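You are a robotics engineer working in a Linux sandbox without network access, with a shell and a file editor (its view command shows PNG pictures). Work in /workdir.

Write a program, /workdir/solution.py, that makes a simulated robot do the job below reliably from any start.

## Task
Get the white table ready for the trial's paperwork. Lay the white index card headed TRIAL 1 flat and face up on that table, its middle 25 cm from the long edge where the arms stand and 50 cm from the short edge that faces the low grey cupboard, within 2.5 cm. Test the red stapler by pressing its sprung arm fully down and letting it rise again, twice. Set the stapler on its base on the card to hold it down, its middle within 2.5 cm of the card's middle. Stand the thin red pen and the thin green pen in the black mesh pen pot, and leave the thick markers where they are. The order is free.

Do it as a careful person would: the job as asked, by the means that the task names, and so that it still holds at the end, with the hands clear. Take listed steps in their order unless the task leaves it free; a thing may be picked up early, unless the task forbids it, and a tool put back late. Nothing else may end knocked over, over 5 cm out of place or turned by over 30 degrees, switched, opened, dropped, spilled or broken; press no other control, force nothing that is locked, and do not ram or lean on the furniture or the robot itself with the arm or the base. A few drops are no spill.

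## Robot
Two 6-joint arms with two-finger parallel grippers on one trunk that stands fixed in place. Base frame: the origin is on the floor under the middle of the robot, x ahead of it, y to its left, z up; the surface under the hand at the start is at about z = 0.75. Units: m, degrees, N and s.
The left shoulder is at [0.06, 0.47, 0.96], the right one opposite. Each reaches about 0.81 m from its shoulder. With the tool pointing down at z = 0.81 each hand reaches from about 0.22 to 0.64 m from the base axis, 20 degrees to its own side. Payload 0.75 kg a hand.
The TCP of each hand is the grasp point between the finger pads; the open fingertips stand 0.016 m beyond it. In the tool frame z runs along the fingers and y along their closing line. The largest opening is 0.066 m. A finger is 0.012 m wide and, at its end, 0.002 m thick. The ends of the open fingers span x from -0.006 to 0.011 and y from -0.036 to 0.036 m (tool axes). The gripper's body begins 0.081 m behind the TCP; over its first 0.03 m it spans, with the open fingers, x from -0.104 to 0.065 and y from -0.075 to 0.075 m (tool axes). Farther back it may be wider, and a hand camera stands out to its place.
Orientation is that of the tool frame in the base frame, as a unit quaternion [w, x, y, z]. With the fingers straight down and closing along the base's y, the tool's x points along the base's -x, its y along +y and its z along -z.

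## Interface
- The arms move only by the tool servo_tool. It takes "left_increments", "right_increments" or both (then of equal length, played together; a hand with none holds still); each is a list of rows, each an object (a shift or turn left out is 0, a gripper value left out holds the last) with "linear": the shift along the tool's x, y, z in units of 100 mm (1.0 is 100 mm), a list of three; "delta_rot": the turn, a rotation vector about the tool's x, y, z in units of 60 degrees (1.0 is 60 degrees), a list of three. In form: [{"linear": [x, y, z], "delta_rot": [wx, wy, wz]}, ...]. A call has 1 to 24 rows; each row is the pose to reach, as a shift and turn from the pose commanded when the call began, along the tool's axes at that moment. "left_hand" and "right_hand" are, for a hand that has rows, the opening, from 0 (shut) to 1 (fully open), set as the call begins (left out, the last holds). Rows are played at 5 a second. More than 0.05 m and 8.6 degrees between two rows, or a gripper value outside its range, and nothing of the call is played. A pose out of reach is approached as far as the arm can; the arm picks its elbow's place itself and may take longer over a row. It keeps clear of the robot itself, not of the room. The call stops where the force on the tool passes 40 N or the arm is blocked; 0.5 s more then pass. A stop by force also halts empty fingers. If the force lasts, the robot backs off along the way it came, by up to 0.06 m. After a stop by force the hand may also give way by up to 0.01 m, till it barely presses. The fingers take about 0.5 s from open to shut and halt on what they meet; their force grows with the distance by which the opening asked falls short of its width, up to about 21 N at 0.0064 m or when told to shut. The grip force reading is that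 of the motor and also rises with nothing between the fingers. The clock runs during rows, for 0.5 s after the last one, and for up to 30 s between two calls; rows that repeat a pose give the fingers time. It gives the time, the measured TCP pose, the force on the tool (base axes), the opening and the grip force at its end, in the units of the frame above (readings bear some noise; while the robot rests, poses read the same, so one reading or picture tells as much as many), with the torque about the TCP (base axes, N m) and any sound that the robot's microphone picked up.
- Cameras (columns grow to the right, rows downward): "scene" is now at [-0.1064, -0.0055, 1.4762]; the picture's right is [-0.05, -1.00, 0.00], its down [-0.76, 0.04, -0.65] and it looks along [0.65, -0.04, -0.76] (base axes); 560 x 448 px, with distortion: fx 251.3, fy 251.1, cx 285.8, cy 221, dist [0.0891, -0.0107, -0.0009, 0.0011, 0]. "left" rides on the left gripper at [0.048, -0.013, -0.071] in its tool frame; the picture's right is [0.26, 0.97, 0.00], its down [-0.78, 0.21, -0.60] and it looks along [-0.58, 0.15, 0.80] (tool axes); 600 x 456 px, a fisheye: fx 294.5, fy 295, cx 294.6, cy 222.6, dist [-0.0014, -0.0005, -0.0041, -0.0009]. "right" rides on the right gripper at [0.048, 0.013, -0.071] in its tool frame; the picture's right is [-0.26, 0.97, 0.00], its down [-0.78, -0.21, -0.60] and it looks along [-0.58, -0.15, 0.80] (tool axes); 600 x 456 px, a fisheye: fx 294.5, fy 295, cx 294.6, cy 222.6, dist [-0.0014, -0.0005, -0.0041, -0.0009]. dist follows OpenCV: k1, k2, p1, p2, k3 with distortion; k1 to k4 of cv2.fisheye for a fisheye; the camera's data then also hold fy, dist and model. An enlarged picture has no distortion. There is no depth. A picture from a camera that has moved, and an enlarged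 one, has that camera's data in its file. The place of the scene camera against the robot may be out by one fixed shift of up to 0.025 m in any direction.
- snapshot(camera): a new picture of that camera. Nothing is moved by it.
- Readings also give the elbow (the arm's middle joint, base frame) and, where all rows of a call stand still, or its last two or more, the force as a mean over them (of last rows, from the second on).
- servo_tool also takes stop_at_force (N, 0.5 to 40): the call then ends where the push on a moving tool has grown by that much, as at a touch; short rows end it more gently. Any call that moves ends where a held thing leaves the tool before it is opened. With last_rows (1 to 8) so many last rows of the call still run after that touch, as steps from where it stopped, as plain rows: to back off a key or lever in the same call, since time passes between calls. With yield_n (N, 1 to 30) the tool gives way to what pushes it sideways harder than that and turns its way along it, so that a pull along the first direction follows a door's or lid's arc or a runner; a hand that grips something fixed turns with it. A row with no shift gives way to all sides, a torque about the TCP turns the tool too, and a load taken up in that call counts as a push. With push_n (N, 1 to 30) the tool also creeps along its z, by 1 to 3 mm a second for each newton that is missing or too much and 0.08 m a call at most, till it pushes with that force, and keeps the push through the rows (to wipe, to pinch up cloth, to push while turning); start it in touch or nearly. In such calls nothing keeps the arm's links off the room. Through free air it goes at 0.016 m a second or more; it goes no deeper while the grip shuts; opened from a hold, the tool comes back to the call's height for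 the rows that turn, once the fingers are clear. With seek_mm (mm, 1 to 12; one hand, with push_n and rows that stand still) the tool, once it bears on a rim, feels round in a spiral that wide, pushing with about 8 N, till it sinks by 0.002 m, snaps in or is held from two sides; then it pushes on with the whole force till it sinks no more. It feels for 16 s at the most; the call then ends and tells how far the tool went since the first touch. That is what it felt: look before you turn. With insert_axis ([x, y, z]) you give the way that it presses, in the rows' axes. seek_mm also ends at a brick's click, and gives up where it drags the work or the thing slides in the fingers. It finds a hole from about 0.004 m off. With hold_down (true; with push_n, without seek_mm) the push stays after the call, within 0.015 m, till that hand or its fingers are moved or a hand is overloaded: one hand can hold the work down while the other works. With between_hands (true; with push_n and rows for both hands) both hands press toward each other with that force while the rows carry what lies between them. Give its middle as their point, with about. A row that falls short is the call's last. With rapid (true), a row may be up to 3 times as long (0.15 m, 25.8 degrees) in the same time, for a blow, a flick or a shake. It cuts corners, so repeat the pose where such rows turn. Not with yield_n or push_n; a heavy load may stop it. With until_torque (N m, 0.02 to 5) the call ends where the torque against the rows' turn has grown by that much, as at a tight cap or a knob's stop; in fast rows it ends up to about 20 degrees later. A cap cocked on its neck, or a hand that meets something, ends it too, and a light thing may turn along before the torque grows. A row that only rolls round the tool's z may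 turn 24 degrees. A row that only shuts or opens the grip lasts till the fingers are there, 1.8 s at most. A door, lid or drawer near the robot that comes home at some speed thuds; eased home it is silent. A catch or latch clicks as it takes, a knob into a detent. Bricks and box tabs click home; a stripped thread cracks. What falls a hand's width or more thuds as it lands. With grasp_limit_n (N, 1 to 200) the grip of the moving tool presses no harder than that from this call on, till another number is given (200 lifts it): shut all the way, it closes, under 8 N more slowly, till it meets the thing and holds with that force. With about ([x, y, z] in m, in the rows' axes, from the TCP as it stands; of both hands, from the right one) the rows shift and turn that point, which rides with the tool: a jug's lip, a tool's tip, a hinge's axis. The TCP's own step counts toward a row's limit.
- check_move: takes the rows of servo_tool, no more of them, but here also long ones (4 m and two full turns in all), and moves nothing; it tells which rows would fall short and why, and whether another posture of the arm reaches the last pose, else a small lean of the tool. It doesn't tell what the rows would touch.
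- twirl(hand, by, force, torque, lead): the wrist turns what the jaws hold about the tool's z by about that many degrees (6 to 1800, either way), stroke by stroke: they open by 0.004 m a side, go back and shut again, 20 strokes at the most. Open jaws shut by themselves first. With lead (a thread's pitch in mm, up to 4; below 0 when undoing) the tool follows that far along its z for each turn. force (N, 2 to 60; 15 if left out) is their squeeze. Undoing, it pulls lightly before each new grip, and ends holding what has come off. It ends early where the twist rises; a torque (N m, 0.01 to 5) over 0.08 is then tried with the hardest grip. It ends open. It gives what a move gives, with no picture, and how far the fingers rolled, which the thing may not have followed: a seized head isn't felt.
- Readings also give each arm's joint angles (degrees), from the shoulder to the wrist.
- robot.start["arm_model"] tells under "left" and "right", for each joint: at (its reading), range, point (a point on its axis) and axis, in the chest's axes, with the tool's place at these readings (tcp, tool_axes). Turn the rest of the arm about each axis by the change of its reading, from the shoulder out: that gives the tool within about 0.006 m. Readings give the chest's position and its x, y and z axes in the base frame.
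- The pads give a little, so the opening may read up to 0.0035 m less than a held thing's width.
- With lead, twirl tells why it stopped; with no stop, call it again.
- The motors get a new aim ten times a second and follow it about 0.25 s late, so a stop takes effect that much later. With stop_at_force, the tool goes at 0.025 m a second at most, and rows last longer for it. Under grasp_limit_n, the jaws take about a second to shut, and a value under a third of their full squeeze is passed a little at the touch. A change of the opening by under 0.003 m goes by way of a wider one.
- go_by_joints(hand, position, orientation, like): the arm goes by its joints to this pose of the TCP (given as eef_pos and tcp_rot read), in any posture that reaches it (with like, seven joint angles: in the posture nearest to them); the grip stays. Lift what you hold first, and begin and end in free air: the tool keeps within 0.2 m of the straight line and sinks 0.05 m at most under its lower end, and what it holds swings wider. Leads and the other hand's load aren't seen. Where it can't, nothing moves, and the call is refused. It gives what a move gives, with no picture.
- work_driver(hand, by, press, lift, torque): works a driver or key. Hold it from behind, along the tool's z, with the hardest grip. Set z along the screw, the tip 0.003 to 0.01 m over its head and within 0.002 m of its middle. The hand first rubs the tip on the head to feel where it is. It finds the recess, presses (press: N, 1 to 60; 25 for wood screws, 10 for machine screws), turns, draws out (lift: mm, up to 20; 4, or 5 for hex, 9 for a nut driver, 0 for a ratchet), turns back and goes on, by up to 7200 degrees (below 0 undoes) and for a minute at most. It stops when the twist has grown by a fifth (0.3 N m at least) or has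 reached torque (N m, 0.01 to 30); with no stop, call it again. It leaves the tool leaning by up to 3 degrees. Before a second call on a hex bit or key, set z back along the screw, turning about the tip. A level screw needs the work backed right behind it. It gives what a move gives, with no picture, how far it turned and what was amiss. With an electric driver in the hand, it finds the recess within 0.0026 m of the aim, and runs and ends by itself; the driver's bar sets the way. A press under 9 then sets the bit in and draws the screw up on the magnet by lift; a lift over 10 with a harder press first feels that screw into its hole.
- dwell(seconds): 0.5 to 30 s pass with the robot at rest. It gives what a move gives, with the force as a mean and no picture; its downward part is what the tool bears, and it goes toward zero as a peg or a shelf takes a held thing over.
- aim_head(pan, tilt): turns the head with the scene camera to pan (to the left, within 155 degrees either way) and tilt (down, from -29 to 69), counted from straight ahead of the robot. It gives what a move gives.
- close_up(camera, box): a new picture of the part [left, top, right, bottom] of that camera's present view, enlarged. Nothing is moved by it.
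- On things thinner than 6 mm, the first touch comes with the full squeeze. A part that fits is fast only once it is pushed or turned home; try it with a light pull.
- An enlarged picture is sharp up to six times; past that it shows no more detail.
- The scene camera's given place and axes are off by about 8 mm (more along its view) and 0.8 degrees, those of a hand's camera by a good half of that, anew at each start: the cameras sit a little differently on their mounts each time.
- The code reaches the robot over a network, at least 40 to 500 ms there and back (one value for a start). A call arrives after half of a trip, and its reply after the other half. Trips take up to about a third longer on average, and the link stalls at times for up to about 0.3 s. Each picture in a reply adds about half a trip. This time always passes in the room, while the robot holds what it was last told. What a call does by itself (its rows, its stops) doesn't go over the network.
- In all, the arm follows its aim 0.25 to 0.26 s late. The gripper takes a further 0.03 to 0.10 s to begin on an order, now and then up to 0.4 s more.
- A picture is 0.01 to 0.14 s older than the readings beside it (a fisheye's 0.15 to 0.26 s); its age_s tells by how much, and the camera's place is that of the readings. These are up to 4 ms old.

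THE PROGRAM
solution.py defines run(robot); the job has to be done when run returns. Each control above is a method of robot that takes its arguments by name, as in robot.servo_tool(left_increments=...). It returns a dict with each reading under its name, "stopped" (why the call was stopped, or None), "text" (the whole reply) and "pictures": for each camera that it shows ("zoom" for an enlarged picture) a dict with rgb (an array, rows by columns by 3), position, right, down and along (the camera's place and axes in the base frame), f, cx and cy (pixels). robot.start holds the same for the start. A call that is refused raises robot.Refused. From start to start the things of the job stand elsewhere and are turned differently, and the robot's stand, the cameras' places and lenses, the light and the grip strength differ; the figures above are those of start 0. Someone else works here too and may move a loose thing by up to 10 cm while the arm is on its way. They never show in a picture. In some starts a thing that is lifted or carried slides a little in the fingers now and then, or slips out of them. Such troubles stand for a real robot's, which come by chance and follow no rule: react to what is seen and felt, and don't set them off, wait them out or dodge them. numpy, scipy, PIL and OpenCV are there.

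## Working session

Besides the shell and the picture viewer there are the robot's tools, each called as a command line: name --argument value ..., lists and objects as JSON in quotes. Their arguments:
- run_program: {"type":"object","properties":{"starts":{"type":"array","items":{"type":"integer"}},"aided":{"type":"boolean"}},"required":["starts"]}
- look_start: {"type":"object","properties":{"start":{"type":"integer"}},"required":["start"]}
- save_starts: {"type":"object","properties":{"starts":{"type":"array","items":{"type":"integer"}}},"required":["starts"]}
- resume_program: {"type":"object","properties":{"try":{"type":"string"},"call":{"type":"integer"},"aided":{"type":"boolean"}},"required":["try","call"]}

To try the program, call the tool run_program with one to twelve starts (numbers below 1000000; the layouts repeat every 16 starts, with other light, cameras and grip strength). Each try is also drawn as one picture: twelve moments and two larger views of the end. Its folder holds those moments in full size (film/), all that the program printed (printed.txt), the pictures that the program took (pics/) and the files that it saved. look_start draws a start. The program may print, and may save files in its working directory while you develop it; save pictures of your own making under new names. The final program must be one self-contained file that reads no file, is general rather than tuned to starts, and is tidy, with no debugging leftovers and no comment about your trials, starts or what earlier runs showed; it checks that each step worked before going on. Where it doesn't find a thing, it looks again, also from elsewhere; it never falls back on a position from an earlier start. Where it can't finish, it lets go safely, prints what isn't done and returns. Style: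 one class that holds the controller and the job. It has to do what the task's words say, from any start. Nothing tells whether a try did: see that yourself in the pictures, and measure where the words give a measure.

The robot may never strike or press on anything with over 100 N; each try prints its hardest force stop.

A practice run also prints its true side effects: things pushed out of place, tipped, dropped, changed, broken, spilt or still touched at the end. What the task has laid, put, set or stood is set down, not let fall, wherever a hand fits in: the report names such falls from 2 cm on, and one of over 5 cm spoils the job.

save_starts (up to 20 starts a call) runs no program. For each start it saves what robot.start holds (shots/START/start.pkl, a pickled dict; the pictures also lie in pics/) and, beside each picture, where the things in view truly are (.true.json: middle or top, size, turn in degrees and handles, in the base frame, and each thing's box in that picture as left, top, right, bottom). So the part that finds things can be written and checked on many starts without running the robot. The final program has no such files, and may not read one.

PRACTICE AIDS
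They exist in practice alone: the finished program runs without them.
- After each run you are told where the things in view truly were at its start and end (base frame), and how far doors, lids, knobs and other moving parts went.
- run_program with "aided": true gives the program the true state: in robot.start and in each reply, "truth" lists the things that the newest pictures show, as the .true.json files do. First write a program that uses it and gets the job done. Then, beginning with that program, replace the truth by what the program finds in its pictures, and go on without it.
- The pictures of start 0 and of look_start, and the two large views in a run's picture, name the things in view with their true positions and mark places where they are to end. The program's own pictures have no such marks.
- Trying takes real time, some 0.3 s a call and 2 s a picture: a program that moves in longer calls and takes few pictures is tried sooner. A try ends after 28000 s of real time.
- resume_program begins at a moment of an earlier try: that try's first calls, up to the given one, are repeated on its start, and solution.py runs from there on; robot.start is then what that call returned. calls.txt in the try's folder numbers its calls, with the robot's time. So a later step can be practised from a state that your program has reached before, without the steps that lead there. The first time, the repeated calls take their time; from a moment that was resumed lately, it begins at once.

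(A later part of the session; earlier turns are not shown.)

```bash
cd /workdir && cat src/c_see.py
```

```text
    # ------------------------------------------------------------------ pictures and charts

    def view(self, picture, camera):
        """A picture with the table scaled to white, and its camera as calibrated."""
        rgb = picture["rgb"].astype(np.float32)
        pixels = rgb[::3, ::3].reshape(-1, 3)
        paleness = pixels.min(1)
        white = np.median(pixels[paleness >= 0.68 * np.percentile(paleness, 95)], axis=0)
        axes = np.array([picture["right"], picture["down"], picture["along"]], float).T
        error = self.head_error if camera == "scene" else np.zeros(6)
        return Record(rgb=rgb / np.maximum(white, 1), eye=picture["position"] + error[:3],
                      axes=axes @ Rotation.from_rotvec(error[3:]).as_matrix(),
                      focal=np.array([picture["f"], picture.get("fy", picture["f"])]),
                      centre=np.array([picture["cx"], picture["cy"]]),
                      dist=picture.get("dist", np.zeros(5)), fisheye=picture.get("model") == "fisheye")

    def snapshot(self, camera):
        return self.robot.snapshot(camera=camera)["pictures"][camera]

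    def aim_head(self, pan, tilt):
        self.reading = self.robot.aim_head(pan=pan, tilt=tilt)
        self.overview = self.snapshot("scene")

    def zoom(self, points):
        """An enlarged picture from the head that holds these points."""
        pixels = project(self.view(self.overview, "scene"), points)
        size = np.array(self.overview["rgb"].shape[1::-1]) - 1
        low = np.clip(pixels.min(0), 0, size - 40)
        high = np.clip(pixels.max(0), low + 40, size)
        return self.robot.close_up(camera="scene", box=[*low.tolist(), *high.tolist()])["pictures"]["zoom"]

    def zoom_area(self, area):
        return self.zoom(grid(area[:2], area[2:], [TABLE_Z]))

    def chart(self, pictures, camera, area):
        """Lays pictures from one eye onto the table plane and sorts the cells by colour."""
        xs, ys = np.meshgrid(np.arange(*area[:2], CELL), np.arange(*area[2:], CELL), indexing="ij")
        plane = np.stack([xs, ys, np.full_like(xs, TABLE_Z)], -1)
        rgb, seen = np.zeros(plane.shape, np.float32), np.zeros(xs.shape, bool)
        for picture in pictures:
            view = self.view(picture, camera)
            pixels = project(view, plane).astype(np.float32)
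            inside = ((pixels > 1) & (pixels < np.array(view.rgb.shape[1::-1]) - 2)).all(-1)
            smooth = blurred(view.rgb, 0.8) if view.fisheye else view.rgb
            rgb[inside] = cv2.remap(smooth, pixels, None, cv2.INTER_LINEAR)[inside]
            seen |= inside
        r, g, b = np.moveaxis(blurred(rgb, 0.7), -1, 0)
        red = (r > 1.5 * np.maximum(g, b)) & (r > g + 0.12) & (g < 1.3 * b + 0.04)
        green = (g > 1.2 * np.maximum(r, b)) & (g > r + 0.08)
        dark = seen & (np.maximum(np.maximum(r, g), b) < 0.55) & ~red & ~green
        filled = np.minimum(np.minimum(r, g), b) < 0.6
        paper = cv2.morphologyEx(blurred(rgb[..., 0], 0.8), cv2.MORPH_CLOSE, np.ones((7, 7), np.uint8))
        return Record(eye=view.eye, origin=np.array(area[::2]), seen=seen, dark=dark, filled=filled,
                      colour={"red": red, "green": green}, ink=1 - rgb[..., 0] / np.maximum(paper, 0.05),
                      solid=morph(filled, cv2.MORPH_OPEN, 7) & seen,
                      hidden=morph(dark | ~seen, cv2.MORPH_OPEN, 19))

    def hand_chart(self, hand, middle, span=0.2):
        area = (middle[0] - span, middle[0] + span, middle[1] - span, middle[1] + span)
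        return self.chart([self.snapshot(hand)], hand, area)

    # ------------------------------------------------------------------ finding things

    @staticmethod
    def best_of(candidates, least_score):
        good = [thing for thing in candidates if thing.score >= least_score]
        return max(good, key=lambda thing: thing.score, default=None)

    def find_pen(self, chart, colour):
        """A thin pen lying on the table: a coloured barrel, then a black sleeve toward its point."""
        paint, pot, found = chart.colour[colour], self.things.get("pot"), []
        if colour in self.put_in and pot is not None:
            paint = paint & ~self.outline(cells_of(chart, pot.at + POT_WITH_PENS), paint.shape)
        along = np.arange(-0.085, 0.085, CELL)
        barrel = (along > PEN_BARREL[0]) & (along < PEN_BARREL[1])
        sleeve = (along > PEN_SLEEVE[0]) & (along < PEN_SLEEVE[1])
        for cells in blobs(morph(paint, cv2.MORPH_CLOSE, 9), 150, 2000):
            points = points_of(chart, cells, TABLE_Z + PEN_RADIUS)
            middle, axis = main_axis(points)
            if np.std((points - middle) @ np.cross(UP, axis)) > 0.006:
                continue
            body = points_of(chart, np.argwhere((paint | chart.dark) & ~chart.hidden), middle[2])
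            for _ in range(2):
                near = (abs((body - middle) @ np.cross(UP, axis)) < 0.010) & (apart(body, middle) < 0.09)
                if near.sum() > 100:
                    middle, axis = main_axis(body[near])
            for way in (axis, -axis):
                line = middle + np.arange(-0.15, 0.15, CELL)[:, None] * way
                strip = line + np.array([-0.003, 0, 0.003])[:, None, None] * np.cross(UP, way)
                painted = sample(chart, paint, strip).max(0)
                black = sample(chart, chart.dark & ~chart.hidden, line) * (1 - painted)
                bare = sample(chart, ~chart.filled, line)
                fit = (np.correlate(painted, 2.0 * barrel - 1) + np.correlate(black, 1.0 * sleeve)
                       - np.correlate(bare, 1.0 * (barrel | sleeve)))
                best = int(np.median(np.flatnonzero(fit > fit.max() - 1)))
                found.append(Record(at=at_height(line[best + len(along) // 2], TABLE_Z), yaw=bearing(way),
                                    score=fit.max() / np.sum(barrel | sleeve)))
        return self.best_of(found, 0.5)

    @staticmethod
    def paint_of(view, colour):
        """How surely each pixel has a pen's colour, also in the shade of the mesh."""
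        r, g, b = np.moveaxis(blurred(view.rgb, 2), -1, 0)
        excess = (r - np.maximum(g, b)) / 2.5 if colour == "red" else g - np.maximum(r, b)
        return np.clip((excess / (r + g + b + 0.2) - 0.02) / 0.025, 0, 1)

    @staticmethod
    def along_pens(view, layer, ends, ways, reaches, aside=0.0):
        """A layer's mean over a stretch of each of many pens, given by their upper ends and directions."""
        across = np.cross(ways, ends - view.eye)
        starts = ends + aside * across / np.linalg.norm(across, axis=1, keepdims=True)
        pixels = project(view, starts[:, None] + np.linspace(*reaches, 14)[:, None] * ways[:, None])
        return map_coordinates(layer, [pixels[..., 1], pixels[..., 0]], order=1).mean(1)

    def find_standing_pen(self, view, colour, pot):
        """A pen with its foot on the pot's floor that leans on the rim, either end up."""
        paint, inner = self.paint_of(view, colour), POT_RADIUS - PEN_RADIUS - 0.002
        feet = [radius * heading(yaw) + POT_FLOOR * UP for radius in (0.008, 0.02, inner) for yaw in range(0, 360, 15)]
        rims = [radius * heading(yaw) + POT_HEIGHT * UP for radius in (0.02, inner) for yaw in range(0, 360, 6)]
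        feet, rims = np.swapaxes(pot.at + np.array(list(product(feet, rims))), 0, 1)
        ups = (rims - feet) / np.linalg.norm(rims - feet, axis=1, keepdims=True)
        middles, found = feet + ups * PEN_LENGTH / 2, []
        shown = np.linalg.norm(np.cross(ups, pot.at - view.eye), axis=1) / np.linalg.norm(pot.at - view.eye)
        for ways in (ups, -ups):
            fit = np.mean([self.along_pens(view, paint, middles, ways, PEN_BARREL, aside) for aside in (-0.003, 0, 0.003)], 0)
            best = np.argmax(shown * (fit - 0.35))
            found.append(Record(line=np.linspace(feet[best], 2 * middles[best] - feet[best], 20), score=fit[best]))
        return self.best_of(found, 0.4)

    def find_hanging_pen(self, colour, grip, foot, point_down):
        """Where the foot of the pen in the fingers is, given where it should be."""
        view = self.view(self.zoom(foot + grid((-0.07, 0.07), (-0.09, 0.09), (0, PEN_LENGTH))), "scene")
        paint, dark = self.paint_of(view, colour), blurred(view.rgb.max(-1) < 0.45, 2)
        down = (foot - grip) / np.linalg.norm(foot - grip)
        aside, ahead = heading(bearing(grip - view.eye) + 90), heading(bearing(grip - view.eye))
        errors = np.array(list(product(np.arange(-0.006, 0.007, 0.003), np.arange(-0.021, 0.022, 0.003),
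                                       np.arange(-0.45, 0.46, 0.025), np.arange(-0.4, 0.41, 0.05))))
        downs = down + errors[:, 2:] @ [aside, ahead]
        downs /= np.linalg.norm(downs, axis=1, keepdims=True)
        middles = grip + errors[:, :1] * aside + (PEN_GRIP + errors[:, 1:2]) * downs
        ways, lower_end = (downs, PEN_SLEEVE[1]) if point_down else (-downs, -PEN_BARREL[0])
        fit = (self.along_pens(view, paint, middles, ways, PEN_BARREL)
               + 0.5 * self.along_pens(view, dark * (1 - paint), middles, ways, PEN_SLEEVE)
               - 0.2 * self.along_pens(view, np.maximum(dark, paint), middles, downs, (lower_end, lower_end + 0.014)))
        best = np.argmax(fit - 0.01 * np.sum((errors / [0.003, 0.006, 0.12, 0.08]) ** 2, axis=1))
        self.hang = fit[best], errors[best], middles[best], downs[best]
        return middles[best] + downs[best] * PEN_LENGTH / 2 if fit[best] > 0.8 else None

    def find_pot(self, chart):
        """A dark round floor with a dark ring straight above it and a mouth that lets light through."""
        covered = chart.dark | chart.colour["red"] | chart.colour["green"]
        dark = blurred(covered & ~morph(covered & ~chart.dark, cv2.MORPH_OPEN, 25), 1.0)
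        circle = np.array([heading(angle) for angle in range(0, 360, 8)])

        def likeness(place):
            foot = at_height(place, TABLE_Z)
            near = circle @ (chart.eye - foot) > 0

            def ring(radius, height):
                return sample(chart, dark, foot + circle * radius + height * UP)
            rim = ring(POT_RADIUS - 0.002, POT_HEIGHT - 0.002)
            floor = ring(POT_RADIUS - 0.005, POT_FLOOR).mean() - ring(POT_RADIUS + 0.005, 0)[near].mean()
            beside_rim = ring(POT_RADIUS + 0.005, POT_HEIGHT) + ring(POT_RADIUS - 0.012, POT_HEIGHT)
            return (floor + 2 * rim.mean() - beside_rim[~near].mean()) / 3

        found = []
        for cells in blobs(morph(morph(dark > 0.5, cv2.MORPH_CLOSE, 9), cv2.MORPH_ERODE, 55), 20, 20000):
            guesses = points_of(chart, cells[(cells % 3 == 0).all(1) | (len(cells) < 150)], TABLE_Z + POT_FLOOR)
            place, score = climb(likeness, max(guesses, key=likeness)[:2], [0.0007, 0.0007])
            found.append(Record(at=at_height(place, TABLE_Z), yaw=0.0, score=score))
        return self.best_of(found, 0.55)

    def find_stapler(self, chart):
        """Fits the outlines of the red arm and the black base of a stapler that stands upright."""
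        found = []
        for cells in blobs(morph(chart.colour["red"], cv2.MORPH_OPEN, 19), 1500, 20000):
            low = np.maximum(cells.min(0) - 90, 0)
            window = tuple(slice(a, b) for a, b in zip(low, cells.max(0) + 90))
            red, dark, bare = chart.colour["red"][window], chart.dark[window], ~chart.filled[window]
            own = np.zeros_like(red)
            own[tuple((cells - low).T)] = True

            def likeness(pose):
                guess = Record(at=at_height(pose, TABLE_Z), yaw=pose[2])
                arm, base = (self.outline(cells_of(chart, placed(guess, part)) - low, red.shape)
                             for part in (STAPLER_ARM, STAPLER_BASE))
                base &= ~arm
                misses = np.sum(arm & ~red) + np.sum(own & ~arm) + np.sum(base & bare)
                return 1 - (misses + 0.3 * np.sum(base & ~dark)) / max(arm.sum(), 1)

            middle, axis = main_axis(points_of(chart, cells, TABLE_Z + STAPLER_ARM[:, 2].mean()))
            for yaw in (bearing(axis), bearing(-axis)):
                pose, score = climb(likeness, [*middle[:2], yaw], [0.0007, 0.0007, 0.7])
                found.append(Record(at=at_height(pose, TABLE_Z), yaw=pose[2], score=score))
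        return self.best_of(found, 0.65)

    @staticmethod
    def outline(cells, shape):
        mask = np.zeros(shape, np.uint8)
        hull = cv2.convexHull(np.round(np.clip(cells[:, ::-1], -4000, 4000) * 16).astype(np.int32))
        return cv2.fillConvexPoly(mask, hull, 1, shift=4) > 0

    def find_card(self, chart):
        """The card by its five ruled lines and its heading; a part of it may be covered."""
        open_view = ~morph(chart.solid | ~chart.seen, cv2.MORPH_DILATE, 5)
        ink = np.clip(chart.ink, -0.12, 0.12) / 0.12 * open_view
        across = np.arange(-0.066, 0.0661, 0.003)
        rows = np.r_[CARD_RULES, CARD_RULES[0] + 0.0084]
        lines = grid(rows, across, [0.002])
        ruled = (lines[:, 0] < CARD_RULES[0] + 0.001) & (abs(lines[:, 1]) < 0.0555)
        title = grid(np.arange(-0.025, -0.016, 0.002), np.arange(-0.03, 0.031, 0.002), [0.002])
        gap = np.array([0.003, 0, 0])
        soft, bold = blurred(ink, 0.7), blurred((chart.ink > 0.35) & open_view, 2)

        def likeness(pose):
            card = Record(at=at_height(pose, TABLE_Z), yaw=pose[2])
            on, before, after = sample(chart, soft, placed(card, [lines, lines - gap, lines + gap]))
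            ridge = np.clip((on - np.maximum(before, after)) / 0.2, 0, 1)
            shown = sample(chart, open_view, placed(card, lines))
            rules = np.sum((ridge - 0.4 * shown)[ruled]) - 0.4 * np.sum(ridge[~ruled])
            spots = placed(card, title)
            lettered = np.mean(np.minimum(5 * sample(chart, bold, spots), 1) - 0.5 * sample(chart, open_view, spots))
            return rules / (0.6 * ruled.sum()) + 0.4 * lettered

        known, found = self.last_card, []
        guesses = [] if known is None else [[*known.at[:2], known.yaw]]
        shifts = grid(0.0084 * np.arange(-4, 5) - CARD_RULES[2], np.arange(-0.048, 0.049, 0.008), [0])
        for (middle, yaw), end in product(self.ruled_patches(chart, ink), (0, 180)):
            nearby = [[*(middle + about_z(yaw + end) @ shift)[:2], yaw + end] for shift in shifts]
            guesses += sorted(nearby, key=likeness)[-3:]
        for guess in guesses:
            pose, score = climb(likeness, guess, [0.0004, 0.0004, 0.4])
            found.append(Record(at=at_height(pose, TABLE_Z), yaw=wrapped(pose[2]), score=score))
        return self.best_of(found, 0.2)

    @staticmethod
    def ruled_patches(chart, ink):
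        """The places and directions that look most like lines at the card's spacing."""
        xs, ys = np.mgrid[-24:25, -24:25].astype(np.float32)
        strength, direction = np.zeros_like(ink), np.zeros(ink.shape)
        for yaw in range(0, 180, 4):
            c, s = heading(yaw)[:2]
            ridge = (1 - ((c * xs + s * ys) / 1.3) ** 2) * np.exp(-((c * xs + s * ys) / 1.3) ** 2 / 2)
            lined = cv2.filter2D(ink, -1, ridge * (np.hypot(xs, ys) < 18))
            to_next_line = np.array([[1, 0, -8.4 * s], [0, 1, -8.4 * c]])
            lined = np.minimum(lined, cv2.warpAffine(lined, to_next_line, ink.shape[::-1]))
            direction[lined > strength] = yaw
            strength = np.maximum(strength, lined)
        patches = []
        for _ in range(5):
            cell = np.unravel_index(strength.argmax(), strength.shape)
            patches.append((points_of(chart, cell, TABLE_Z + 0.002), direction[cell]))
            cv2.circle(strength, (int(cell[1]), int(cell[0])), 45, 0, -1)
        return patches

    @staticmethod
    def find_edge(chart, inward, span):
        """The straight edge at which the white top begins, going along chart axis inward."""
        white = np.moveaxis(morph(~chart.filled, cv2.MORPH_OPEN, 5), inward, 1)
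        dark = np.moveaxis(chart.filled & chart.seen, inward, 1)
        scans = np.arange(*np.round((np.array(span) - chart.origin[1 - inward]) / CELL).astype(int), 3)
        first = white[scans].argmax(1)
        cells = np.c_[scans, first - 0.5][(first > 3) & dark[scans, first - 3]]
        if len(cells) < 40:
            return None
        points = points_of(chart, cells if inward else cells[:, ::-1], TABLE_Z)
        fits = []
        for a, b in product(points[:len(points) // 2:4], points[len(points) // 2::4]):
            fits.append(abs(np.cross(points - a, b - a)[:, 2]) < 0.0015 * apart(a, b))
        straight = max(fits, key=np.sum)
        if straight.sum() < 40:
            return None
        middle, axis = main_axis(points[straight])
        return Record(at=middle, yaw=bearing(axis * np.sign(axis[1 - inward])))

    def find_shut_tips(self, view, place, axes):
        """The pixel of the point of the shut fingers in a picture from the head."""
        dark = (view.rgb.max(-1) < 0.55).astype(np.float32)
        wedge = TIP_CORNER + np.array([[0, 0, 0], [0.004, 0.014, -0.028], [0.004, -0.014, -0.028]])
        tip, *roots = project(view, place + wedge @ axes.T)
        back = np.mean(roots, 0) - tip
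        size = int(0.8 * np.linalg.norm(back))
        shape = self.outline((np.array([tip, *roots]) - tip + size)[:, ::-1], (2 * size + 1,) * 2)
        misfit = cv2.matchTemplate(dark, shape.astype(np.float32), cv2.TM_SQDIFF) / shape.sum()
        least, _, corner, _ = cv2.minMaxLoc(misfit)
        pixels = np.argwhere(dark > 0)[:, ::-1]
        pixels = pixels[apart(pixels, np.add(corner, size)) < 0.35 * size]
        if least > 0.6 or len(pixels) == 0:
            return None
        depth = pixels @ back / np.linalg.norm(back)
        return pixels[depth < depth.min() + 1].mean(0)


    @staticmethod
    def find_open_tips(view, place, axes, shift):
        """The pixels of both open fingertips, given how far the shut ones appeared from their reading."""
        pixels, found = np.argwhere(blurred(view.rgb, 1).max(-1) < 0.55)[:, ::-1], []
        tips = project(view, place + OPEN_CORNERS @ axes.T)
        roots = project(view, place + (OPEN_CORNERS * [1, 1.2, 1] - 0.03 * UP) @ axes.T)
        for tip, root in zip(tips + shift, roots + shift):
            near = pixels[apart(pixels, tip) < 0.16 * apart(*tips)]
            ahead = (near - tip) @ (tip - root) / apart(tip, root)
            if len(near) == 0 or ahead.max() > 0.13 * apart(*tips):
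                return None
            found.append(near[ahead > ahead.max() - 1.5].mean(0))
        return np.array(found)
```

```bash
cd /workdir && cat src/d_cal.py src/e_plan.py
```

```text
    # ------------------------------------------------------------------ calibration and survey

    def calibrate(self):
        """Fits the cameras to the fingertips and finds the card's place from the table's edges."""
        self.swing("right", PARKED)
        self.swing("left", LEANING_FORWARD)
        self.aim_head(65, 42)
        side_pictures = [self.overview, self.zoom_area((0.0, 0.35, 0.3, 1.3))]
        self.swing("left", PARKED)
        self.aim_head(0, 52)
        table_picture = self.zoom_area((0.2, 1.2, -0.62, 0.3))
        sightings = []
        for hand in HANDS:
            sightings += self.show_fingertips(hand)
            self.swing(hand, PARKED)
        self.fit_head_and_arms(sightings, table_picture)
        self.locate_goal(table_picture, side_pictures)

    def show_fingertips(self, hand):
        """Shows the fingers to the head camera in many postures, against the bare table."""
        backdrop, sightings = self.view(self.overview, "scene"), []
        bare = cv2.distanceTransform((backdrop.rgb.max(-1) > 0.6).astype(np.uint8), cv2.DIST_L2, 3)
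        for x, y, yaw, lean in SHOWING_POSES:
            spots = grid(x + np.array([0, -0.03, 0.03]), SIDE[hand] * (y + np.array([0, -0.03, 0.03, -0.07, 0.07, -0.11])),
                         [TRAVEL_Z - 0.02 + 0.0012 * lean])
            room = map_coordinates(bare, project(backdrop, spots).T[::-1], order=0)
            spot = spots[np.minimum(room, 14 if lean else 22).argmax()]
            along = tool_axes(SIDE[hand] * yaw, lean)[:, 2]
            across = np.cross(spot - backdrop.eye, along)
            across /= np.linalg.norm(across)
            _, joints = self.strain(hand, [tips_at(spot, np.c_[np.cross(across, along), across, along])])
            if joints is not None:
                self.swing(hand, joints)
                sightings += self.sight_fingertips(hand, also_open=lean == 0)
        return sightings

    def sight_fingertips(self, hand, also_open):
        """The shut fingers tell where the tool is, the open ones how it is turned about its axis."""
        self.grip(hand, 0.0)
        place, axes = self.read_pose(hand)
        seen = partial(Record, hand=hand, read=(place, axes), joints=self.read_joints(hand))
        frame = place + grid((-0.1, 0.1), (-0.1, 0.1), [0]) @ self.view(self.overview, "scene").axes.T
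        view = self.view(self.zoom(frame), "scene")
        pixel = self.find_shut_tips(view, place, axes)
        if pixel is None:
            return []
        sightings = [seen(view=view, corners=TIP_CORNER[None], pixels=pixel[None], weights=np.eye(2) / 0.0012)]
        if also_open:
            self.grip(hand, FULL_OPENING)
            shift = pixel - project(view, place + axes @ TIP_CORNER)
            pixels = self.find_open_tips(self.view(self.zoom(frame), "scene"), place, axes, shift)
            if pixels is not None:
                normal = heading(bearing(pixels[1] - pixels[0]) + 90)[:2]
                sightings.append(seen(view=view, corners=OPEN_CORNERS, pixels=pixels,
                                      weights=np.r_[normal, -normal][None] / 0.0008))
        return sightings

    def front_and_short_edge(self, picture):
        chart = self.chart([picture], "scene", (0.1, 1.0, -0.72, 0.4))
        edges = self.find_edge(chart, 0, (-0.4, 0.35)), self.find_edge(chart, 1, (0.27, 0.85))
        if None in edges:
            raise RuntimeError("the table's edges are not in view")
        return edges

    def fit_head_and_arms(self, sightings, table_picture):
        """The errors of head camera and arms, from the fingertips and the table's square corner."""
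        plain = self.view(table_picture, "scene")
        ends = [edge.at + heading(edge.yaw) * way for edge in self.front_and_short_edge(table_picture)
                for way in (-0.25, 0.25)]
        rays = (ends - plain.eye) @ plain.axes
        spread = np.r_[np.repeat([0.014, 0.009], 3), np.tile([1, 0.8, 0.8, 3, 2, 5, 0.007, 0.005, 0.003], 2)]

        def misfits(guess):
            camera, *arms = np.split(guess * spread, [6, 15])
            tilt, errors, rows = Rotation.from_rotvec(camera[3:]).as_matrix(), dict(zip(HANDS, arms)), list(guess)
            for seen in sightings:
                place, axes = true_pose(seen.hand, seen.read, seen.joints, errors[seen.hand])
                local = (place + seen.corners @ axes.T - seen.view.eye - camera[:3]) @ seen.view.axes @ tilt
                misses = local[:, :2] - local[:, 2:] * (seen.pixels - seen.view.centre) / seen.view.focal
                rows += list(seen.weights @ misses.ravel())
            for hand in HANDS:  # with the fingers down, the readings are good to some millimetres
                read = pose_of(hand, REACHING_DOWN)
                rows += list((true_pose(hand, read, REACHING_DOWN, errors[hand])[0] - read[0]) / [0.005, 0.005, 0.003])
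            sights = rays @ (plain.axes @ tilt).T
            a, b, c, d = sights / -sights[:, 2:]
            return rows + [wrapped(bearing(b - a) - bearing(d - c) - 90) / 0.1]

        fit = least_squares(misfits, np.zeros(len(spread)), loss="soft_l1", f_scale=2).x
        fit = least_squares(misfits, fit, loss="cauchy", f_scale=3)
        self.residuals = fit.fun[24:]
        self.head_error, *arms = np.split(fit.x * spread, [6, 15])
        self.arm_error = dict(zip(HANDS, arms))

    def locate_goal(self, table_picture, side_pictures):
        """The deck may cover the long edge in front, so that is taken from beside the robot."""
        front, short = self.front_and_short_edge(table_picture)
        chart = self.chart(side_pictures, "scene", (0.0, 0.4, -0.1, 1.15))
        front_again, long = self.find_edge(chart, 0, (0.0, 0.5)), self.find_edge(chart, 0, (0.65, 1.1))
        if None in (front_again, long):
            raise RuntimeError("the table's long edge is not in view")
        across = heading(front_again.yaw - 90)
        if (front_again.at - long.at) @ across > 0.008:  # the line in front is the deck's edge, higher up
            for edge, eye in ((front, self.view(table_picture, "scene").eye), (front_again, chart.eye)):
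                edge.at = edge.at + (eye - edge.at) * (DECK_Z - TABLE_Z) / (eye[2] - TABLE_Z)
        covered = (front_again.at - long.at) @ across
        inward, leftward = heading(short.yaw), heading(short.yaw + 90)
        corner = short.at + inward * ((front.at - short.at) @ inward - covered)
        self.goal = corner + FROM_LONG_EDGE * inward + FROM_SHORT_EDGE * leftward
        self.far_x = self.goal[0] - FROM_LONG_EDGE + FREE_DEPTH

    def find(self, name, chart):
        if name in PEN_COLOURS:
            return self.find_pen(chart, name)
        return {"pot": self.find_pot, "stapler": self.find_stapler, "card": self.find_card}[name](chart)

    def survey(self):
        """Charts the table with both arms out of the way."""
        for hand in HANDS:
            self.park(hand)
        self.overview = self.snapshot("scene")
        tiles = [self.zoom_area((0.19, 0.75, *span)) for span in ((-0.5, -0.05), (0.15, 0.62), (-0.18, 0.28))]
        self.table = self.chart([self.overview, *tiles], "scene", WORK_AREA)
        for name in ("pot", "stapler", "card", *PEN_COLOURS):
            self.things[name] = self.find(name, self.table)
        self.last_card = self.things["card"] or self.last_card
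        self.mark_clutter(self.table)
        pot, self.standing = self.things["pot"], {}
        self.put_in = {colour for colour in self.put_in if self.things[colour] is None}
        if self.put_in and pot is not None:
            view = self.view(self.zoom(pot.at + POT_WITH_PENS), "scene")
            for colour in self.put_in:
                pen = self.find_standing_pen(view, colour, pot)
                if pen is not None:
                    self.standing[colour] = pen

    def mark_clutter(self, chart):
        """What else stands on the table; a broad dark slab, like the scale, is flat."""
        solid, pot, stapler = chart.solid.copy(), self.things["pot"], self.things["stapler"]
        solid[:int(cells_of(chart, [DECK_X + 0.012, 0, DECK_Z])[0])] = False
        for thing, shape, other in ((pot, POT_WITH_PENS, chart.colour["red"] | chart.colour["green"]),
                                    (stapler, STAPLER_SHAPE, False)):
            if thing is not None:
                own = self.outline(cells_of(chart, placed(thing, shape)), solid.shape)
                solid &= other | ~morph(own, cv2.MORPH_DILATE, 11)
        chart.clutter = morph(morph(solid, cv2.MORPH_OPEN, 25), cv2.MORPH_DILATE, 19)
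        slabs = cv2.erode(morph(chart.dark, cv2.MORPH_CLOSE, 9).astype(np.uint8), np.ones((121, 121)))
        chart.tall = chart.clutter & (cv2.dilate(slabs, np.ones((161, 161))) == 0)

    def locate(self, name):
        """A thing as last surveyed; if the head didn't see it, the hand cameras look for it from above."""
        for (x, y), hand in product(((0.27, 0.05), (0.27, 0.3), (0.48, 0.35), (0.42, 0.15)), HANDS):
            if self.things[name] is None:
                place = np.array([x, y * SIDE[hand], TRAVEL_Z + 0.03])
                self.grip(hand, FULL_OPENING)
                self.travel(hand, postures(hand, (place, tool_axes(bearing(place - SHOULDER[hand]), -18)))[0])
                self.reading = self.robot.dwell(seconds=0.5)
                self.things[name] = self.find(name, self.hand_chart(hand, place, 0.3))
                self.park(hand)
        if self.things[name] is None:
            raise LookupError(f"the {NAMES[name]} is nowhere to be seen")
        return self.things[name]

    def glance(self, name, near):
        """Looks for a thing with the head camera around a place."""
        area = (near[0] - 0.17, near[0] + 0.26, near[1] - 0.2, near[1] + 0.22)
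        return self.find(name, self.chart([self.zoom_area(area)], "scene", area))

    def confirm(self, hand, name):
        """Looks at a thing again from close by, since it may have been moved in the meantime."""
        thing, ends = self.things[name], grid((-0.03, 0.03), [0], [0])

        def agrees(seen, slack):
            return seen is not None and apart(placed(seen, ends), placed(thing, ends)).max() < slack

        if name in self.doubted and agrees(self.doubted.pop(name), 0.005):
            return  # the last doubt came from a poor view
        if not (agrees(self.glance(name, thing.at), 0.008)
                or agrees(self.find(name, self.hand_chart(hand, thing.at)), 0.017)):
            self.doubted[name] = thing
            raise RuntimeError(f"the {NAMES[name]} is not seen where it was")

    # ------------------------------------------------------------------ planning

    @staticmethod
    def hand_shape(opening):
        """Points on the fingers and on the rest of the hand, in the tool frame."""
        fingers = [(x, side * (opening / 2 + y), FINGERTIP[2] - 0.064 * share)
                   for share in np.linspace(0, 1, 5) for x in (-0.015 * share, 0.01 + 0.02 * share)
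                   for y in (0, 0.003 + 0.03 * share) for side in (-1, 1)]
        rail = grid((-0.035, 0, 0.035), np.linspace(-0.075, 0.075, 7), (-0.081, -0.11))
        block = grid(np.linspace(-0.104, 0.065, 8), (-0.035, 0, 0.035), (-0.081, -0.12))
        wrist = grid((-0.04, 0.04), (-0.04, 0.04), (-0.16, -0.2, -0.24))
        return np.vstack([fingers, rail, block, wrist, HAND_CAMERA + [0.01, 0, 0.01]])

    def is_clear(self, points, handled=None):
        """Whether points keep off the deck and all on the table but the thing that is being handled.

        A point can only be inside clutter if the chart shows clutter both behind it and below it.
        """
        points, chart, pot = points.reshape(-1, 3), self.table, self.things["pot"]
        hits = [points[:, 0] > self.far_x, (points[:, 0] < DECK_X + 0.01) & (points[:, 2] < DECK_Z + 0.012)]
        for layer, top in ((chart.clutter, FLAT_Z), (chart.tall, CLUTTER_Z)):
            low = points[points[:, 2] < top]
            hits.append(sample(chart, layer, low) * sample(chart, layer, low * [1, 1, 0] + TABLE_Z * UP) > 0.5)
        for name, box in BOXES.items():
            if name != handled and self.things[name] is not None:
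                hits.append((abs(seen_from(self.things[name], points)) < box).all(1))
        if pot is not None:
            margin = 0.004 if handled == "pot" else 0.045 if self.put_in else 0.012
            around = np.clip(0.2 * (points[:, 2] - TABLE_Z), 0.004, margin)
            hits.append((apart(points, pot.at) < POT_RADIUS + around) & (points[:, 2] < TABLE_Z + POT_HEIGHT + margin))
        return not any(hit.any() for hit in hits)

    @staticmethod
    def swept(shape, poses, step=0.02):
        path = poses[:1]
        for pose in poses[1:]:
            path += between(path[-1], pose, step, 15)
        return np.array([place + shape @ axes.T for place, axes in path])

    @staticmethod
    def strain(hand, poses):
        """How awkward it is for the arm to follow the poses, and the posture to begin in."""
        reach = max(np.linalg.norm(wrist_of(hand, pose)) for pose in poses)
        best = np.inf, None
        if reach > WRIST_REACH:
            return best
        for track in np.stack([postures(hand, pose) for pose in poses], axis=1):
            spare = np.minimum(track - JOINT_RANGE[0], JOINT_RANGE[1] - track).min()
            straightness = abs(track[:, 4]).min()
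            if spare > 0 and straightness > 10 and abs(np.diff(track, axis=0)).max(initial=0) < 120:
                cost = ((max(reach - 0.54, 0) / 0.03) ** 2 + (max(20 - spare, 0) / 20) ** 2
                        + (max(25 - straightness, 0) / 12) ** 2 + abs(track[0, [3, 5]]).sum() / 200
                        + np.ptp(track[:, 3]) / 60)
                best = min(best, (cost, track[0]), key=lambda pair: pair[0])
        return best

    @staticmethod
    def above(hand, pose, height=TRAVEL_Z):
        """The pose raised to travel height and drawn in as far as the arm needs."""
        pose = at_height(pose[0], max(height, pose[0][2])), pose[1]
        wrist = wrist_of(hand, pose)
        excess = np.hypot(*wrist[:2]) - np.sqrt(max(0.56 ** 2 - wrist[2] ** 2, 0))
        return shifted(pose, -max(excess, 0) * heading(bearing(wrist)))

    @staticmethod
    def look_out(pose, spot, height=0.07):
        """A pose above the given one from which the hand camera sees a spot past the fingertips."""
        place, axes = shifted(pose, height * UP)
        eye, sight = place + axes @ HAND_CAMERA, axes @ about_y(-22) @ UP
        hit = eye + sight * (eye[2] - spot[2]) / max(-sight[2], 0.7)
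        return place + at_height(spot - hit, 0), axes

    def cheapest(self, plans, handled):
        """The plan with the least cost and strain in which the hand keeps clear."""
        best = None
        for plan in sorted(plans, key=lambda plan: plan.cost):
            if best is not None and plan.cost >= best.cost:
                break
            poses = [self.above(plan.hand, plan.poses[0]), *plan.poses]
            strain, plan.joints = self.strain(plan.hand, poses)
            plan.cost += strain
            if plan.cost < (best.cost if best else np.inf):
                shape = self.hand_shape(plan.opening)
                points = np.vstack([self.swept(self.hand_shape(FULL_OPENING), poses[:2]), self.swept(shape, poses[1:])])
                if points[:, shape[:, 2] < -0.055, 2].min() > TABLE_Z + 0.015 and self.is_clear(points, handled):
                    best = plan
        return best

    def travel(self, hand, joints, load=()):
        """Swings to a posture; where the direct way isn't clear, with the arm drawn in."""
        start, shape = self.joints(hand), np.vstack([self.hand_shape(self.opening(hand)), *load])
        for share in (0.0, 0.25, 0.5, 1.0):
            middle = (start + joints) / 2
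            middle[1:3] += share * (PARKED - middle)[1:3]
            way = np.vstack([np.linspace(start, middle, 8)[1:], np.linspace(middle, joints, 8)[:-1]])
            if self.is_clear(self.swept(shape, [pose_of(hand, posture) for posture in way], 0.04) - 0.02 * UP):
                break
        if share > 0:
            self.swing(hand, middle)
        self.swing(hand, joints)

    def rise(self, hand, height=TRAVEL_Z):
        pose = self.pose(hand)
        if pose[0][2] < height - 0.02:
            self.move(hand, [self.above(hand, pose, height)], 0.03)

    def park(self, hand):
        if abs(self.joints(hand) - PARKED).max() > 8:
            self.rise(hand)
            self.travel(hand, PARKED)
```

```bash
cd /workdir && cat src/f_job.py
```

```text
    # ------------------------------------------------------------------ taking and setting down

    def approach(self, plan, name):
        """Goes to the plan's first pose, looks at the thing from there and goes on to the second."""
        self.travel(plan.hand, plan.joints)
        self.move(plan.hand, plan.poses[:1], 0.03, FULL_OPENING)
        self.confirm(plan.hand, name)
        self.move(plan.hand, plan.poses[1:2], opening=plan.opening)

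    def touch_table(self, hand, pose):
        self.move(hand, [shifted(pose, 0.014 * UP)], 0.01)
        if not self.feel_down(hand, TABLE_Z - 0.015):
            raise RuntimeError("the table was not felt")

    def take(self, plan, name):
        hand, grasp = plan.hand, plan.poses[2]
        self.approach(plan, name)
        if name in PEN_COLOURS:
            self.touch_table(hand, grasp)
            self.ease_off(hand)
        else:
            self.move(hand, [grasp], 0.01)
        self.grip(hand, 0.0)
        least, most = (0.004, 0.016) if name in PEN_COLOURS else (0.02, 0.045)
        if not least < self.opening(hand) < most:
            self.grip(hand, plan.opening)
            raise RuntimeError(f"the fingers missed the {NAMES[name]}")
        self.held = Record(name=name, hand=hand, plan=plan, rest=self.pose(hand), width=self.opening(hand))

    def still_holds(self):
        return self.opening(self.held.hand) > self.held.width / 2

    def check_hold(self):
        if not self.still_holds():
            raise RuntimeError(f"the {NAMES[self.held.name]} slipped out of the fingers")

    def plan_carry(self, name, targets):
        """Takes a long thing across its width and carries it level, as low as the way allows."""
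        thing, plans = self.things[name], []
        shape, grips, openings = ((PEN_SHAPE, grid((0, -0.03, 0.03), [0], [0.003]), [PEN_OPENING]) if name in PEN_COLOURS
                                  else (STAPLER_SHAPE, [0.016 * UP], [FULL_OPENING, 0.054]))
        for target, height in product(targets, (0.02, 0.075, 0.16)):
            swing = wrapped(2 * (target.yaw - thing.yaw)) / 2
            ends = [(thing.at + height * UP, about_z(thing.yaw)), (target.at + height * UP, about_z(thing.yaw + swing))]
            if not (self.is_clear(self.swept(shape, ends), name) and self.is_clear(placed(target, shape), name)):
                continue
            for hand, grip, opening, end, pitch, roll in product(HANDS, grips, openings, (0, 180),
                                                                 (0, 12, 22, 32, -12, -22), (0, -8, 8)):
                up, over = (tips_at(at + turned @ grip, turned @ tool_axes(end, pitch, roll)) for at, turned in ends)
                grasp, down = shifted(up, -height * UP), shifted(over, -height * UP)
                cost = (target.cost + 30 * height + abs(grip[0]) / 0.03 + (openings[0] - opening) / 0.012
                        + (pitch / 30) ** 2 + (roll / 5) ** 2)
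                plans.append(Record(hand=hand, opening=opening, cost=cost, poses=[
                    self.look_out(grasp, thing.at + grip[2] * UP), shifted(grasp, 0.05 * UP), grasp, up, over, down]))
        return self.cheapest(plans, name)

    def carry(self, plan, name):
        hand, (grasp, up, over, down) = plan.hand, plan.poses[2:]
        self.take(plan, name)
        offset = self.held.rest[0] - grasp[0]
        for _ in range(3):
            if self.pose(hand)[0][2] < up[0][2] + offset[2] - 0.008:
                self.move(hand, [shifted(up, offset)], 0.01)
        self.check_hold()
        self.move(hand, [shifted(over, offset[2] * UP)], 0.015)
        self.check_hold()
        self.set_down(shifted(down, offset[2] * UP))

    def set_down(self, pose):
        hand, opening = self.held.hand, self.held.plan.opening
        self.move(hand, [shifted(pose, 0.01 * UP)], 0.01)
        if self.feel_down(hand, tips_of(pose)[2] + 0.004):
            self.ease_off(hand)
        self.grip(hand, opening)
        self.held = None
        self.move(hand, [shifted(self.pose(hand), 0.06 * UP)], 0.01)

    def let_go(self):
        """Sets down what is still held after a mishap: on the spot if it is low, else where it came from."""
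        if self.held is not None and self.still_holds():
            hand, plan, rest = self.held.hand, self.held.plan, self.held.rest
            place, axes = self.pose(hand)
            if place[2] < rest[0][2] + 0.035:
                rest = at_height(place, rest[0][2]), axes
            else:
                self.rise(hand, TRAVEL_Z + 0.06)
                self.travel(hand, plan.joints)
                self.move(hand, plan.poses[:2])
            self.set_down(rest)
        self.held = None

    # ------------------------------------------------------------------ the pens

    def plan_insertion(self, hand, lean, way):
        """How to stand a pen in the pot that was gripped at a lean, its foot ahead of the tool or behind it."""
        pot, plans = self.things["pot"], []
        foot = FINGERTIP + tool_axes(0, way * lean).T @ heading(0) * way * (PEN_LENGTH / 2 + PEN_GRIP)
        others = np.vstack([pot.at - UP] + [pen.line for pen in self.standing.values()])
        spots = [pot.at] + [pot.at + 0.014 * heading(yaw) for yaw in range(0, 360, 30)]
        spot = max(spots, key=lambda spot: min(gap_between(np.linspace(spot, spot + PEN_LENGTH * UP), others), 0.02))
        for yaw, tilt in product(range(0, 360, 15), (0, 8, 16)):
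            axes = tool_axes(yaw, way * (lean + tilt - 90))
            floor = spot + POT_FLOOR * UP + heading(yaw) * way * np.tan(np.radians(tilt)) * POT_HEIGHT / 3
            down = floor - axes @ foot, axes
            gap = gap_between(self.swept(self.hand_shape(PEN_OPENING), [down]), others)
            plans.append(Record(hand=hand, poses=[shifted(down, (POT_HEIGHT + 0.06) * UP), down], foot=foot,
                                opening=PEN_OPENING, cost=(tilt / 10) ** 2 + max(0.02 - gap, 0) / 0.01))
        return self.cheapest(plans, "pot")

    def plan_pick(self, colour, pen, insertions):
        """A grip near one end of a pen that suits one of the insertions, if it can be with the point down."""
        plans = []
        for (hand, lean, way), insertion in insertions.items():
            for end, skew, roll in product((0, 180), (0, -12, 12, -25, 25), (0, -8, 8)):
                spot = pen.at - PEN_GRIP * heading(pen.yaw + end) + 0.003 * UP
                grasp = tips_at(spot, tool_axes(pen.yaw + end + skew + 90 * (1 - way), way * lean, roll))
                cost = insertion.cost + end / 180 + (42 - lean) / 40 + (skew / 12) ** 2 + (roll / 5) ** 2
                plans.append(Record(hand=hand, opening=PEN_OPENING, lean=lean, way=way, point_down=end == 0, cost=cost,
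                                    poses=[self.look_out(grasp, pen.at), shifted(grasp, 0.04 * UP), grasp]))
        return self.cheapest(plans, colour)

    def pot_pen(self, colour):
        pen, _ = self.locate(colour), self.locate("pot")
        leans = (42, 1), (30, 1), (15, 1), (30, -1), (15, -1), (0, -1)
        insertions = {(hand, *lean): self.plan_insertion(hand, *lean) for hand, lean in product(HANDS, leans)}
        insertions = {grip: insertion for grip, insertion in insertions.items() if insertion is not None}
        if not insertions:
            raise RuntimeError("the pen pot is out of reach")
        plan = self.plan_pick(colour, pen, insertions)
        if plan is None:
            self.relay_pen(colour, insertions)
            return
        self.take(plan, colour)
        self.move(plan.hand, [plan.poses[1], self.above(plan.hand, plan.poses[1])])
        self.insert_pen(plan, colour)

    def insert_pen(self, plan, colour):
        hand = plan.hand
        for _ in range(3):
            pot, insertion = self.things["pot"], self.plan_insertion(hand, plan.lean, plan.way)
            if insertion is None:
                raise RuntimeError("the pen pot is out of reach with this grip")
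            over, down = insertion.poses
            self.check_hold()
            self.travel(hand, insertion.joints, np.linspace(FINGERTIP, insertion.foot, 6))
            self.move(hand, [shifted(over, -0.015 * UP)], 0.01)
            self.check_hold()
            self.things["pot"] = self.glance("pot", pot.at) or pot
            if self.things["pot"] is pot:
                self.confirm(hand, "pot")
            if apart(self.things["pot"].at, pot.at) < 0.008:
                break
        place, axes = self.pose(hand)
        foot = place + axes @ insertion.foot
        seen = self.find_hanging_pen(colour, self.tips(hand), foot, plan.point_down)
        if seen is not None:
            down = shifted(down, at_height(foot - seen, max(foot[2] - seen[2], 0)))
        self.move(hand, [shifted(down, (POT_HEIGHT + 0.03) * UP), shifted(down, 0.012 * UP)], 0.01)
        self.feel_down(hand, tips_of(down)[2] - 0.002)
        self.put_in.add(colour)
        self.grip(hand, PEN_OPENING)
        self.held = None
        place, axes = self.pose(hand)
        back = place - 0.03 * axes[:, 2] + 0.025 * UP, axes
        self.move(hand, [back, self.above(hand, back, TRAVEL_Z + 0.04)], 0.012)

    def relay_pen(self, colour, insertions):
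        """Lays a pen down where, and turned so that, it can be taken to the pot."""
        pen, card = self.things[colour], self.things["card"]
        spots = grid(np.arange(0.29, 0.52, 0.04), np.arange(-0.34, 0.35, 0.04), [TABLE_Z])
        targets = [Record(at=at, yaw=yaw, cost=0) for at, yaw in product(spots, range(0, 180, 30))
                   if any(apart(at, SHOULDER[hand]) < 0.56 for hand, _, _ in insertions)]
        targets.sort(key=lambda target: apart(target.at, pen.at) + abs(wrapped(2 * (target.yaw - pen.yaw))) / 3000)
        for target in targets:
            target.yaw = pen.yaw + wrapped(2 * (target.yaw - pen.yaw)) / 2
            bed = placed(target, grid(np.linspace(-0.085, 0.085, 9), (-0.02, 0, 0.02), [PEN_RADIUS]))
            if bed[:, 0].min() < DECK_X + 0.04 or not self.is_clear(bed, colour) or card and self.on_card(card, bed).any():
                continue
            onward = self.plan_pick(colour, target, insertions)
            if onward is None or onward.cost > min(insertion.cost for insertion in insertions.values()) + 3:
                continue
            plan = self.plan_carry(colour, [target])
            if plan is not None:
                self.carry(plan, colour)
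                return
        raise RuntimeError(f"no way was found to bring the {NAMES[colour]} to the pot")

    # ------------------------------------------------------------------ the stapler and the card

    def test_stapler(self):
        """Presses the sprung arm to its stop and lets it rise; a press counts if it was on the arm's front."""
        stapler, plans, stops = self.locate("stapler"), [], []
        thumb = placed(stapler, STAPLER_THUMB)
        for hand, yaw, pitch in product(HANDS, range(0, 360, 15), (0, 10, 18, 26, 34)):
            top = tips_at(thumb, tool_axes(stapler.yaw + yaw, pitch))
            plans.append(Record(hand=hand, opening=0.01, cost=(pitch / 20) ** 2 + abs(wrapped(2 * yaw)) / 180, poses=[
                self.look_out(top, stapler.at + 0.04 * UP, 0.05), shifted(top, 0.03 * UP),
                shifted(top, 0.006 * UP), shifted(top, -STAPLER_STROKE * UP)]))
        plan = self.cheapest(plans, "stapler")
        if plan is None:
            raise RuntimeError("the stapler is out of reach")
        hand, bottom = plan.hand, thumb[2] - STAPLER_STROKE
        self.approach(plan, "stapler")
        for _ in range(2 - self.presses):
            self.move(hand, plan.poses[1:3], 0.01)
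            at_stop = self.feel_down(hand, bottom - 0.014, firmness=2) and self.tips(hand)[2] < bottom + 0.012
            spot = self.tips(hand)
            self.move(hand, [shifted(plan.poses[1], 0.015 * UP)], 0.01)
            if not at_stop:
                break
            stops.append(spot)
        self.park(hand)
        stapler = self.glance("stapler", stapler.at) or stapler
        self.presses += sum(apart(spot, placed(stapler, STAPLER_THUMB)) < 0.022 for spot in stops)

    def move_stapler(self, targets):
        self.locate("stapler")
        plan = self.plan_carry("stapler", targets)
        if plan is None:
            raise RuntimeError("no way was found to carry the stapler")
        self.carry(plan, "stapler")

    def weigh_card_down(self):
        """Across the card, the stapler leaves most of the ruled lines in view."""
        card = self.things["card"]
        self.move_stapler([Record(at=card.at, yaw=card.yaw + skew, cost=abs(skew) / 10)
                           for skew in (0, 20, -20, 45, -45, 90)])

    @staticmethod
    def on_card(card, points, margin=0.0):
        return (abs(seen_from(card, points)[..., :2]) < np.array(CARD_SIZE) / 2 + margin).all(-1)

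    def card_stops(self, card, handled=None):
        """Places to which the card can slide straight, and from there straight on to its goal."""
        sheet, axes = grid(*(np.linspace(-size / 2, size / 2, 7) for size in CARD_SIZE), [0.002]), about_z(card.yaw)
        spread = np.linspace(-0.12, 0.12, 7)
        stops = [*np.linspace(self.goal, card.at, 4)[:-1], *((card.at + self.goal) / 2 + grid(spread, spread, [0]))]
        ways = [self.swept(sheet, [(card.at, axes), (stop, axes), (self.goal, axes)])[1:] for stop in stops]
        return [stop for stop, way in zip(stops, ways) if self.is_clear(way[way[..., 0] > DECK_X + 0.01], handled)]

    def clear_way(self, card):
        """Sets the stapler down beyond the card's goal."""
        stapler, stops = self.things["stapler"], self.card_stops(card, "stapler")
        if not stops:
            raise RuntimeError("the card's way is blocked")
        way = np.linspace([card.at, stops[0]], [stops[0], self.goal], 10).reshape(-1, 3)
        targets = [Record(at=self.goal + shift, yaw=0.0, cost=10 * apart(self.goal + shift, stapler.at))
                   for shift in grid((-0.08, 0, 0.06), (-0.19, -0.15, 0.15, 0.19), [0])]
        self.move_stapler([target for target in targets if gap_between(placed(target, PEN_SHAPE), way) > 0.11])

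    def slide_card(self):
        """Draws the card over the table under two spread fingertips."""
        card, plans = self.locate("card"), []
        stops = self.card_stops(card)
        if not stops:
            self.clear_way(card)
            return
        stops.sort(key=lambda stop: apart(stop, card.at) + 2 * apart(stop, self.goal))
        for stop, hand, yaw, pitch, x in product(stops[:6], HANDS, range(0, 360, 15), (0, 12, 22, 32), (0, 0.02, -0.02)):
            axes, spot = tool_axes(yaw, pitch), placed(card, (x, 0, 0.003))
            if self.on_card(card, spot + np.outer([-0.022, 0.022], axes[:, 1]), -0.012).all():
                touch = tips_at(spot, axes)
                cost = min(100 * apart(stop, self.goal), 5) + (pitch / 30) ** 2 + abs(x) / 0.02
                plans.append(Record(hand=hand, opening=0.04, cost=cost, poses=[
                    self.look_out(touch, card.at), shifted(touch, 0.04 * UP), touch, shifted(touch, stop - card.at)]))
        plan = self.cheapest(plans, "card")
        if plan is None:
            raise RuntimeError("no way was found to slide the card")
        hand, (touch, end) = plan.hand, plan.poses[2:]
        self.approach(plan, "card")
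        self.touch_table(hand, touch)
        trail, target = self.trail(hand), self.tips(hand) + end[0] - touch[0]
        for remaining in range(int(apart(end[0], touch[0]) / 0.04) + 2, 0, -1):
            shift = (target - self.tips(hand)) / max(remaining - 1, 1)
            self.nudge(hand, at_height(shift, np.clip(self.trail(hand) - trail, -0.003, 0.003)))
        self.ease_off(hand)
        self.move(hand, [shifted(self.pose(hand), 0.04 * UP)], 0.01)

    # ------------------------------------------------------------------ the job

    def missing_steps(self):
        """What the last survey leaves to be done, each with the way to do it if it can be done yet."""
        steps = {f"stand the {NAMES[colour]} in the pot": partial(self.pot_pen, colour)
                 for colour in PEN_COLOURS if colour not in self.standing}
        if self.presses < 2:
            steps["press the stapler twice"] = self.test_stapler
        card, stapler = self.things.get("card"), self.things.get("stapler")
        weighted = None not in (card, stapler) and apart(card.at, stapler.at) < 0.016
        laid = card is not None and apart(card.at, self.goal) < (0.017 if weighted else 0.009)
        if not laid:
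            steps["lay the card in its place"] = self.slide_card
        if not weighted:
            near = card is not None and apart(card.at, self.goal) < 0.025
            steps["set the stapler on the card"] = self.weigh_card_down if near else None
        return steps

    def run(self):
        tries = Counter()
        for _ in range(6 * MOST_TRIES):
            name = None
            try:
                self.let_go()
                if self.goal is None:
                    self.calibrate()
                self.survey()
                steps = self.missing_steps()
                name = next((name for name, step in steps.items() if step and tries[name] < MOST_TRIES), None)
                if name is None:
                    break
                tries[name] += 1
                steps[name]()
            except LookupError as trouble:
                print(f"Not found: {trouble}")
                tries[name] += MOST_TRIES // 2
            except (RuntimeError, self.robot.Refused) as trouble:
                print(f"Looking again: {trouble}")
        for name in self.missing_steps():
            print(f"Not done: {name}")


def run(robot):
    TableSetter(robot).run()
```

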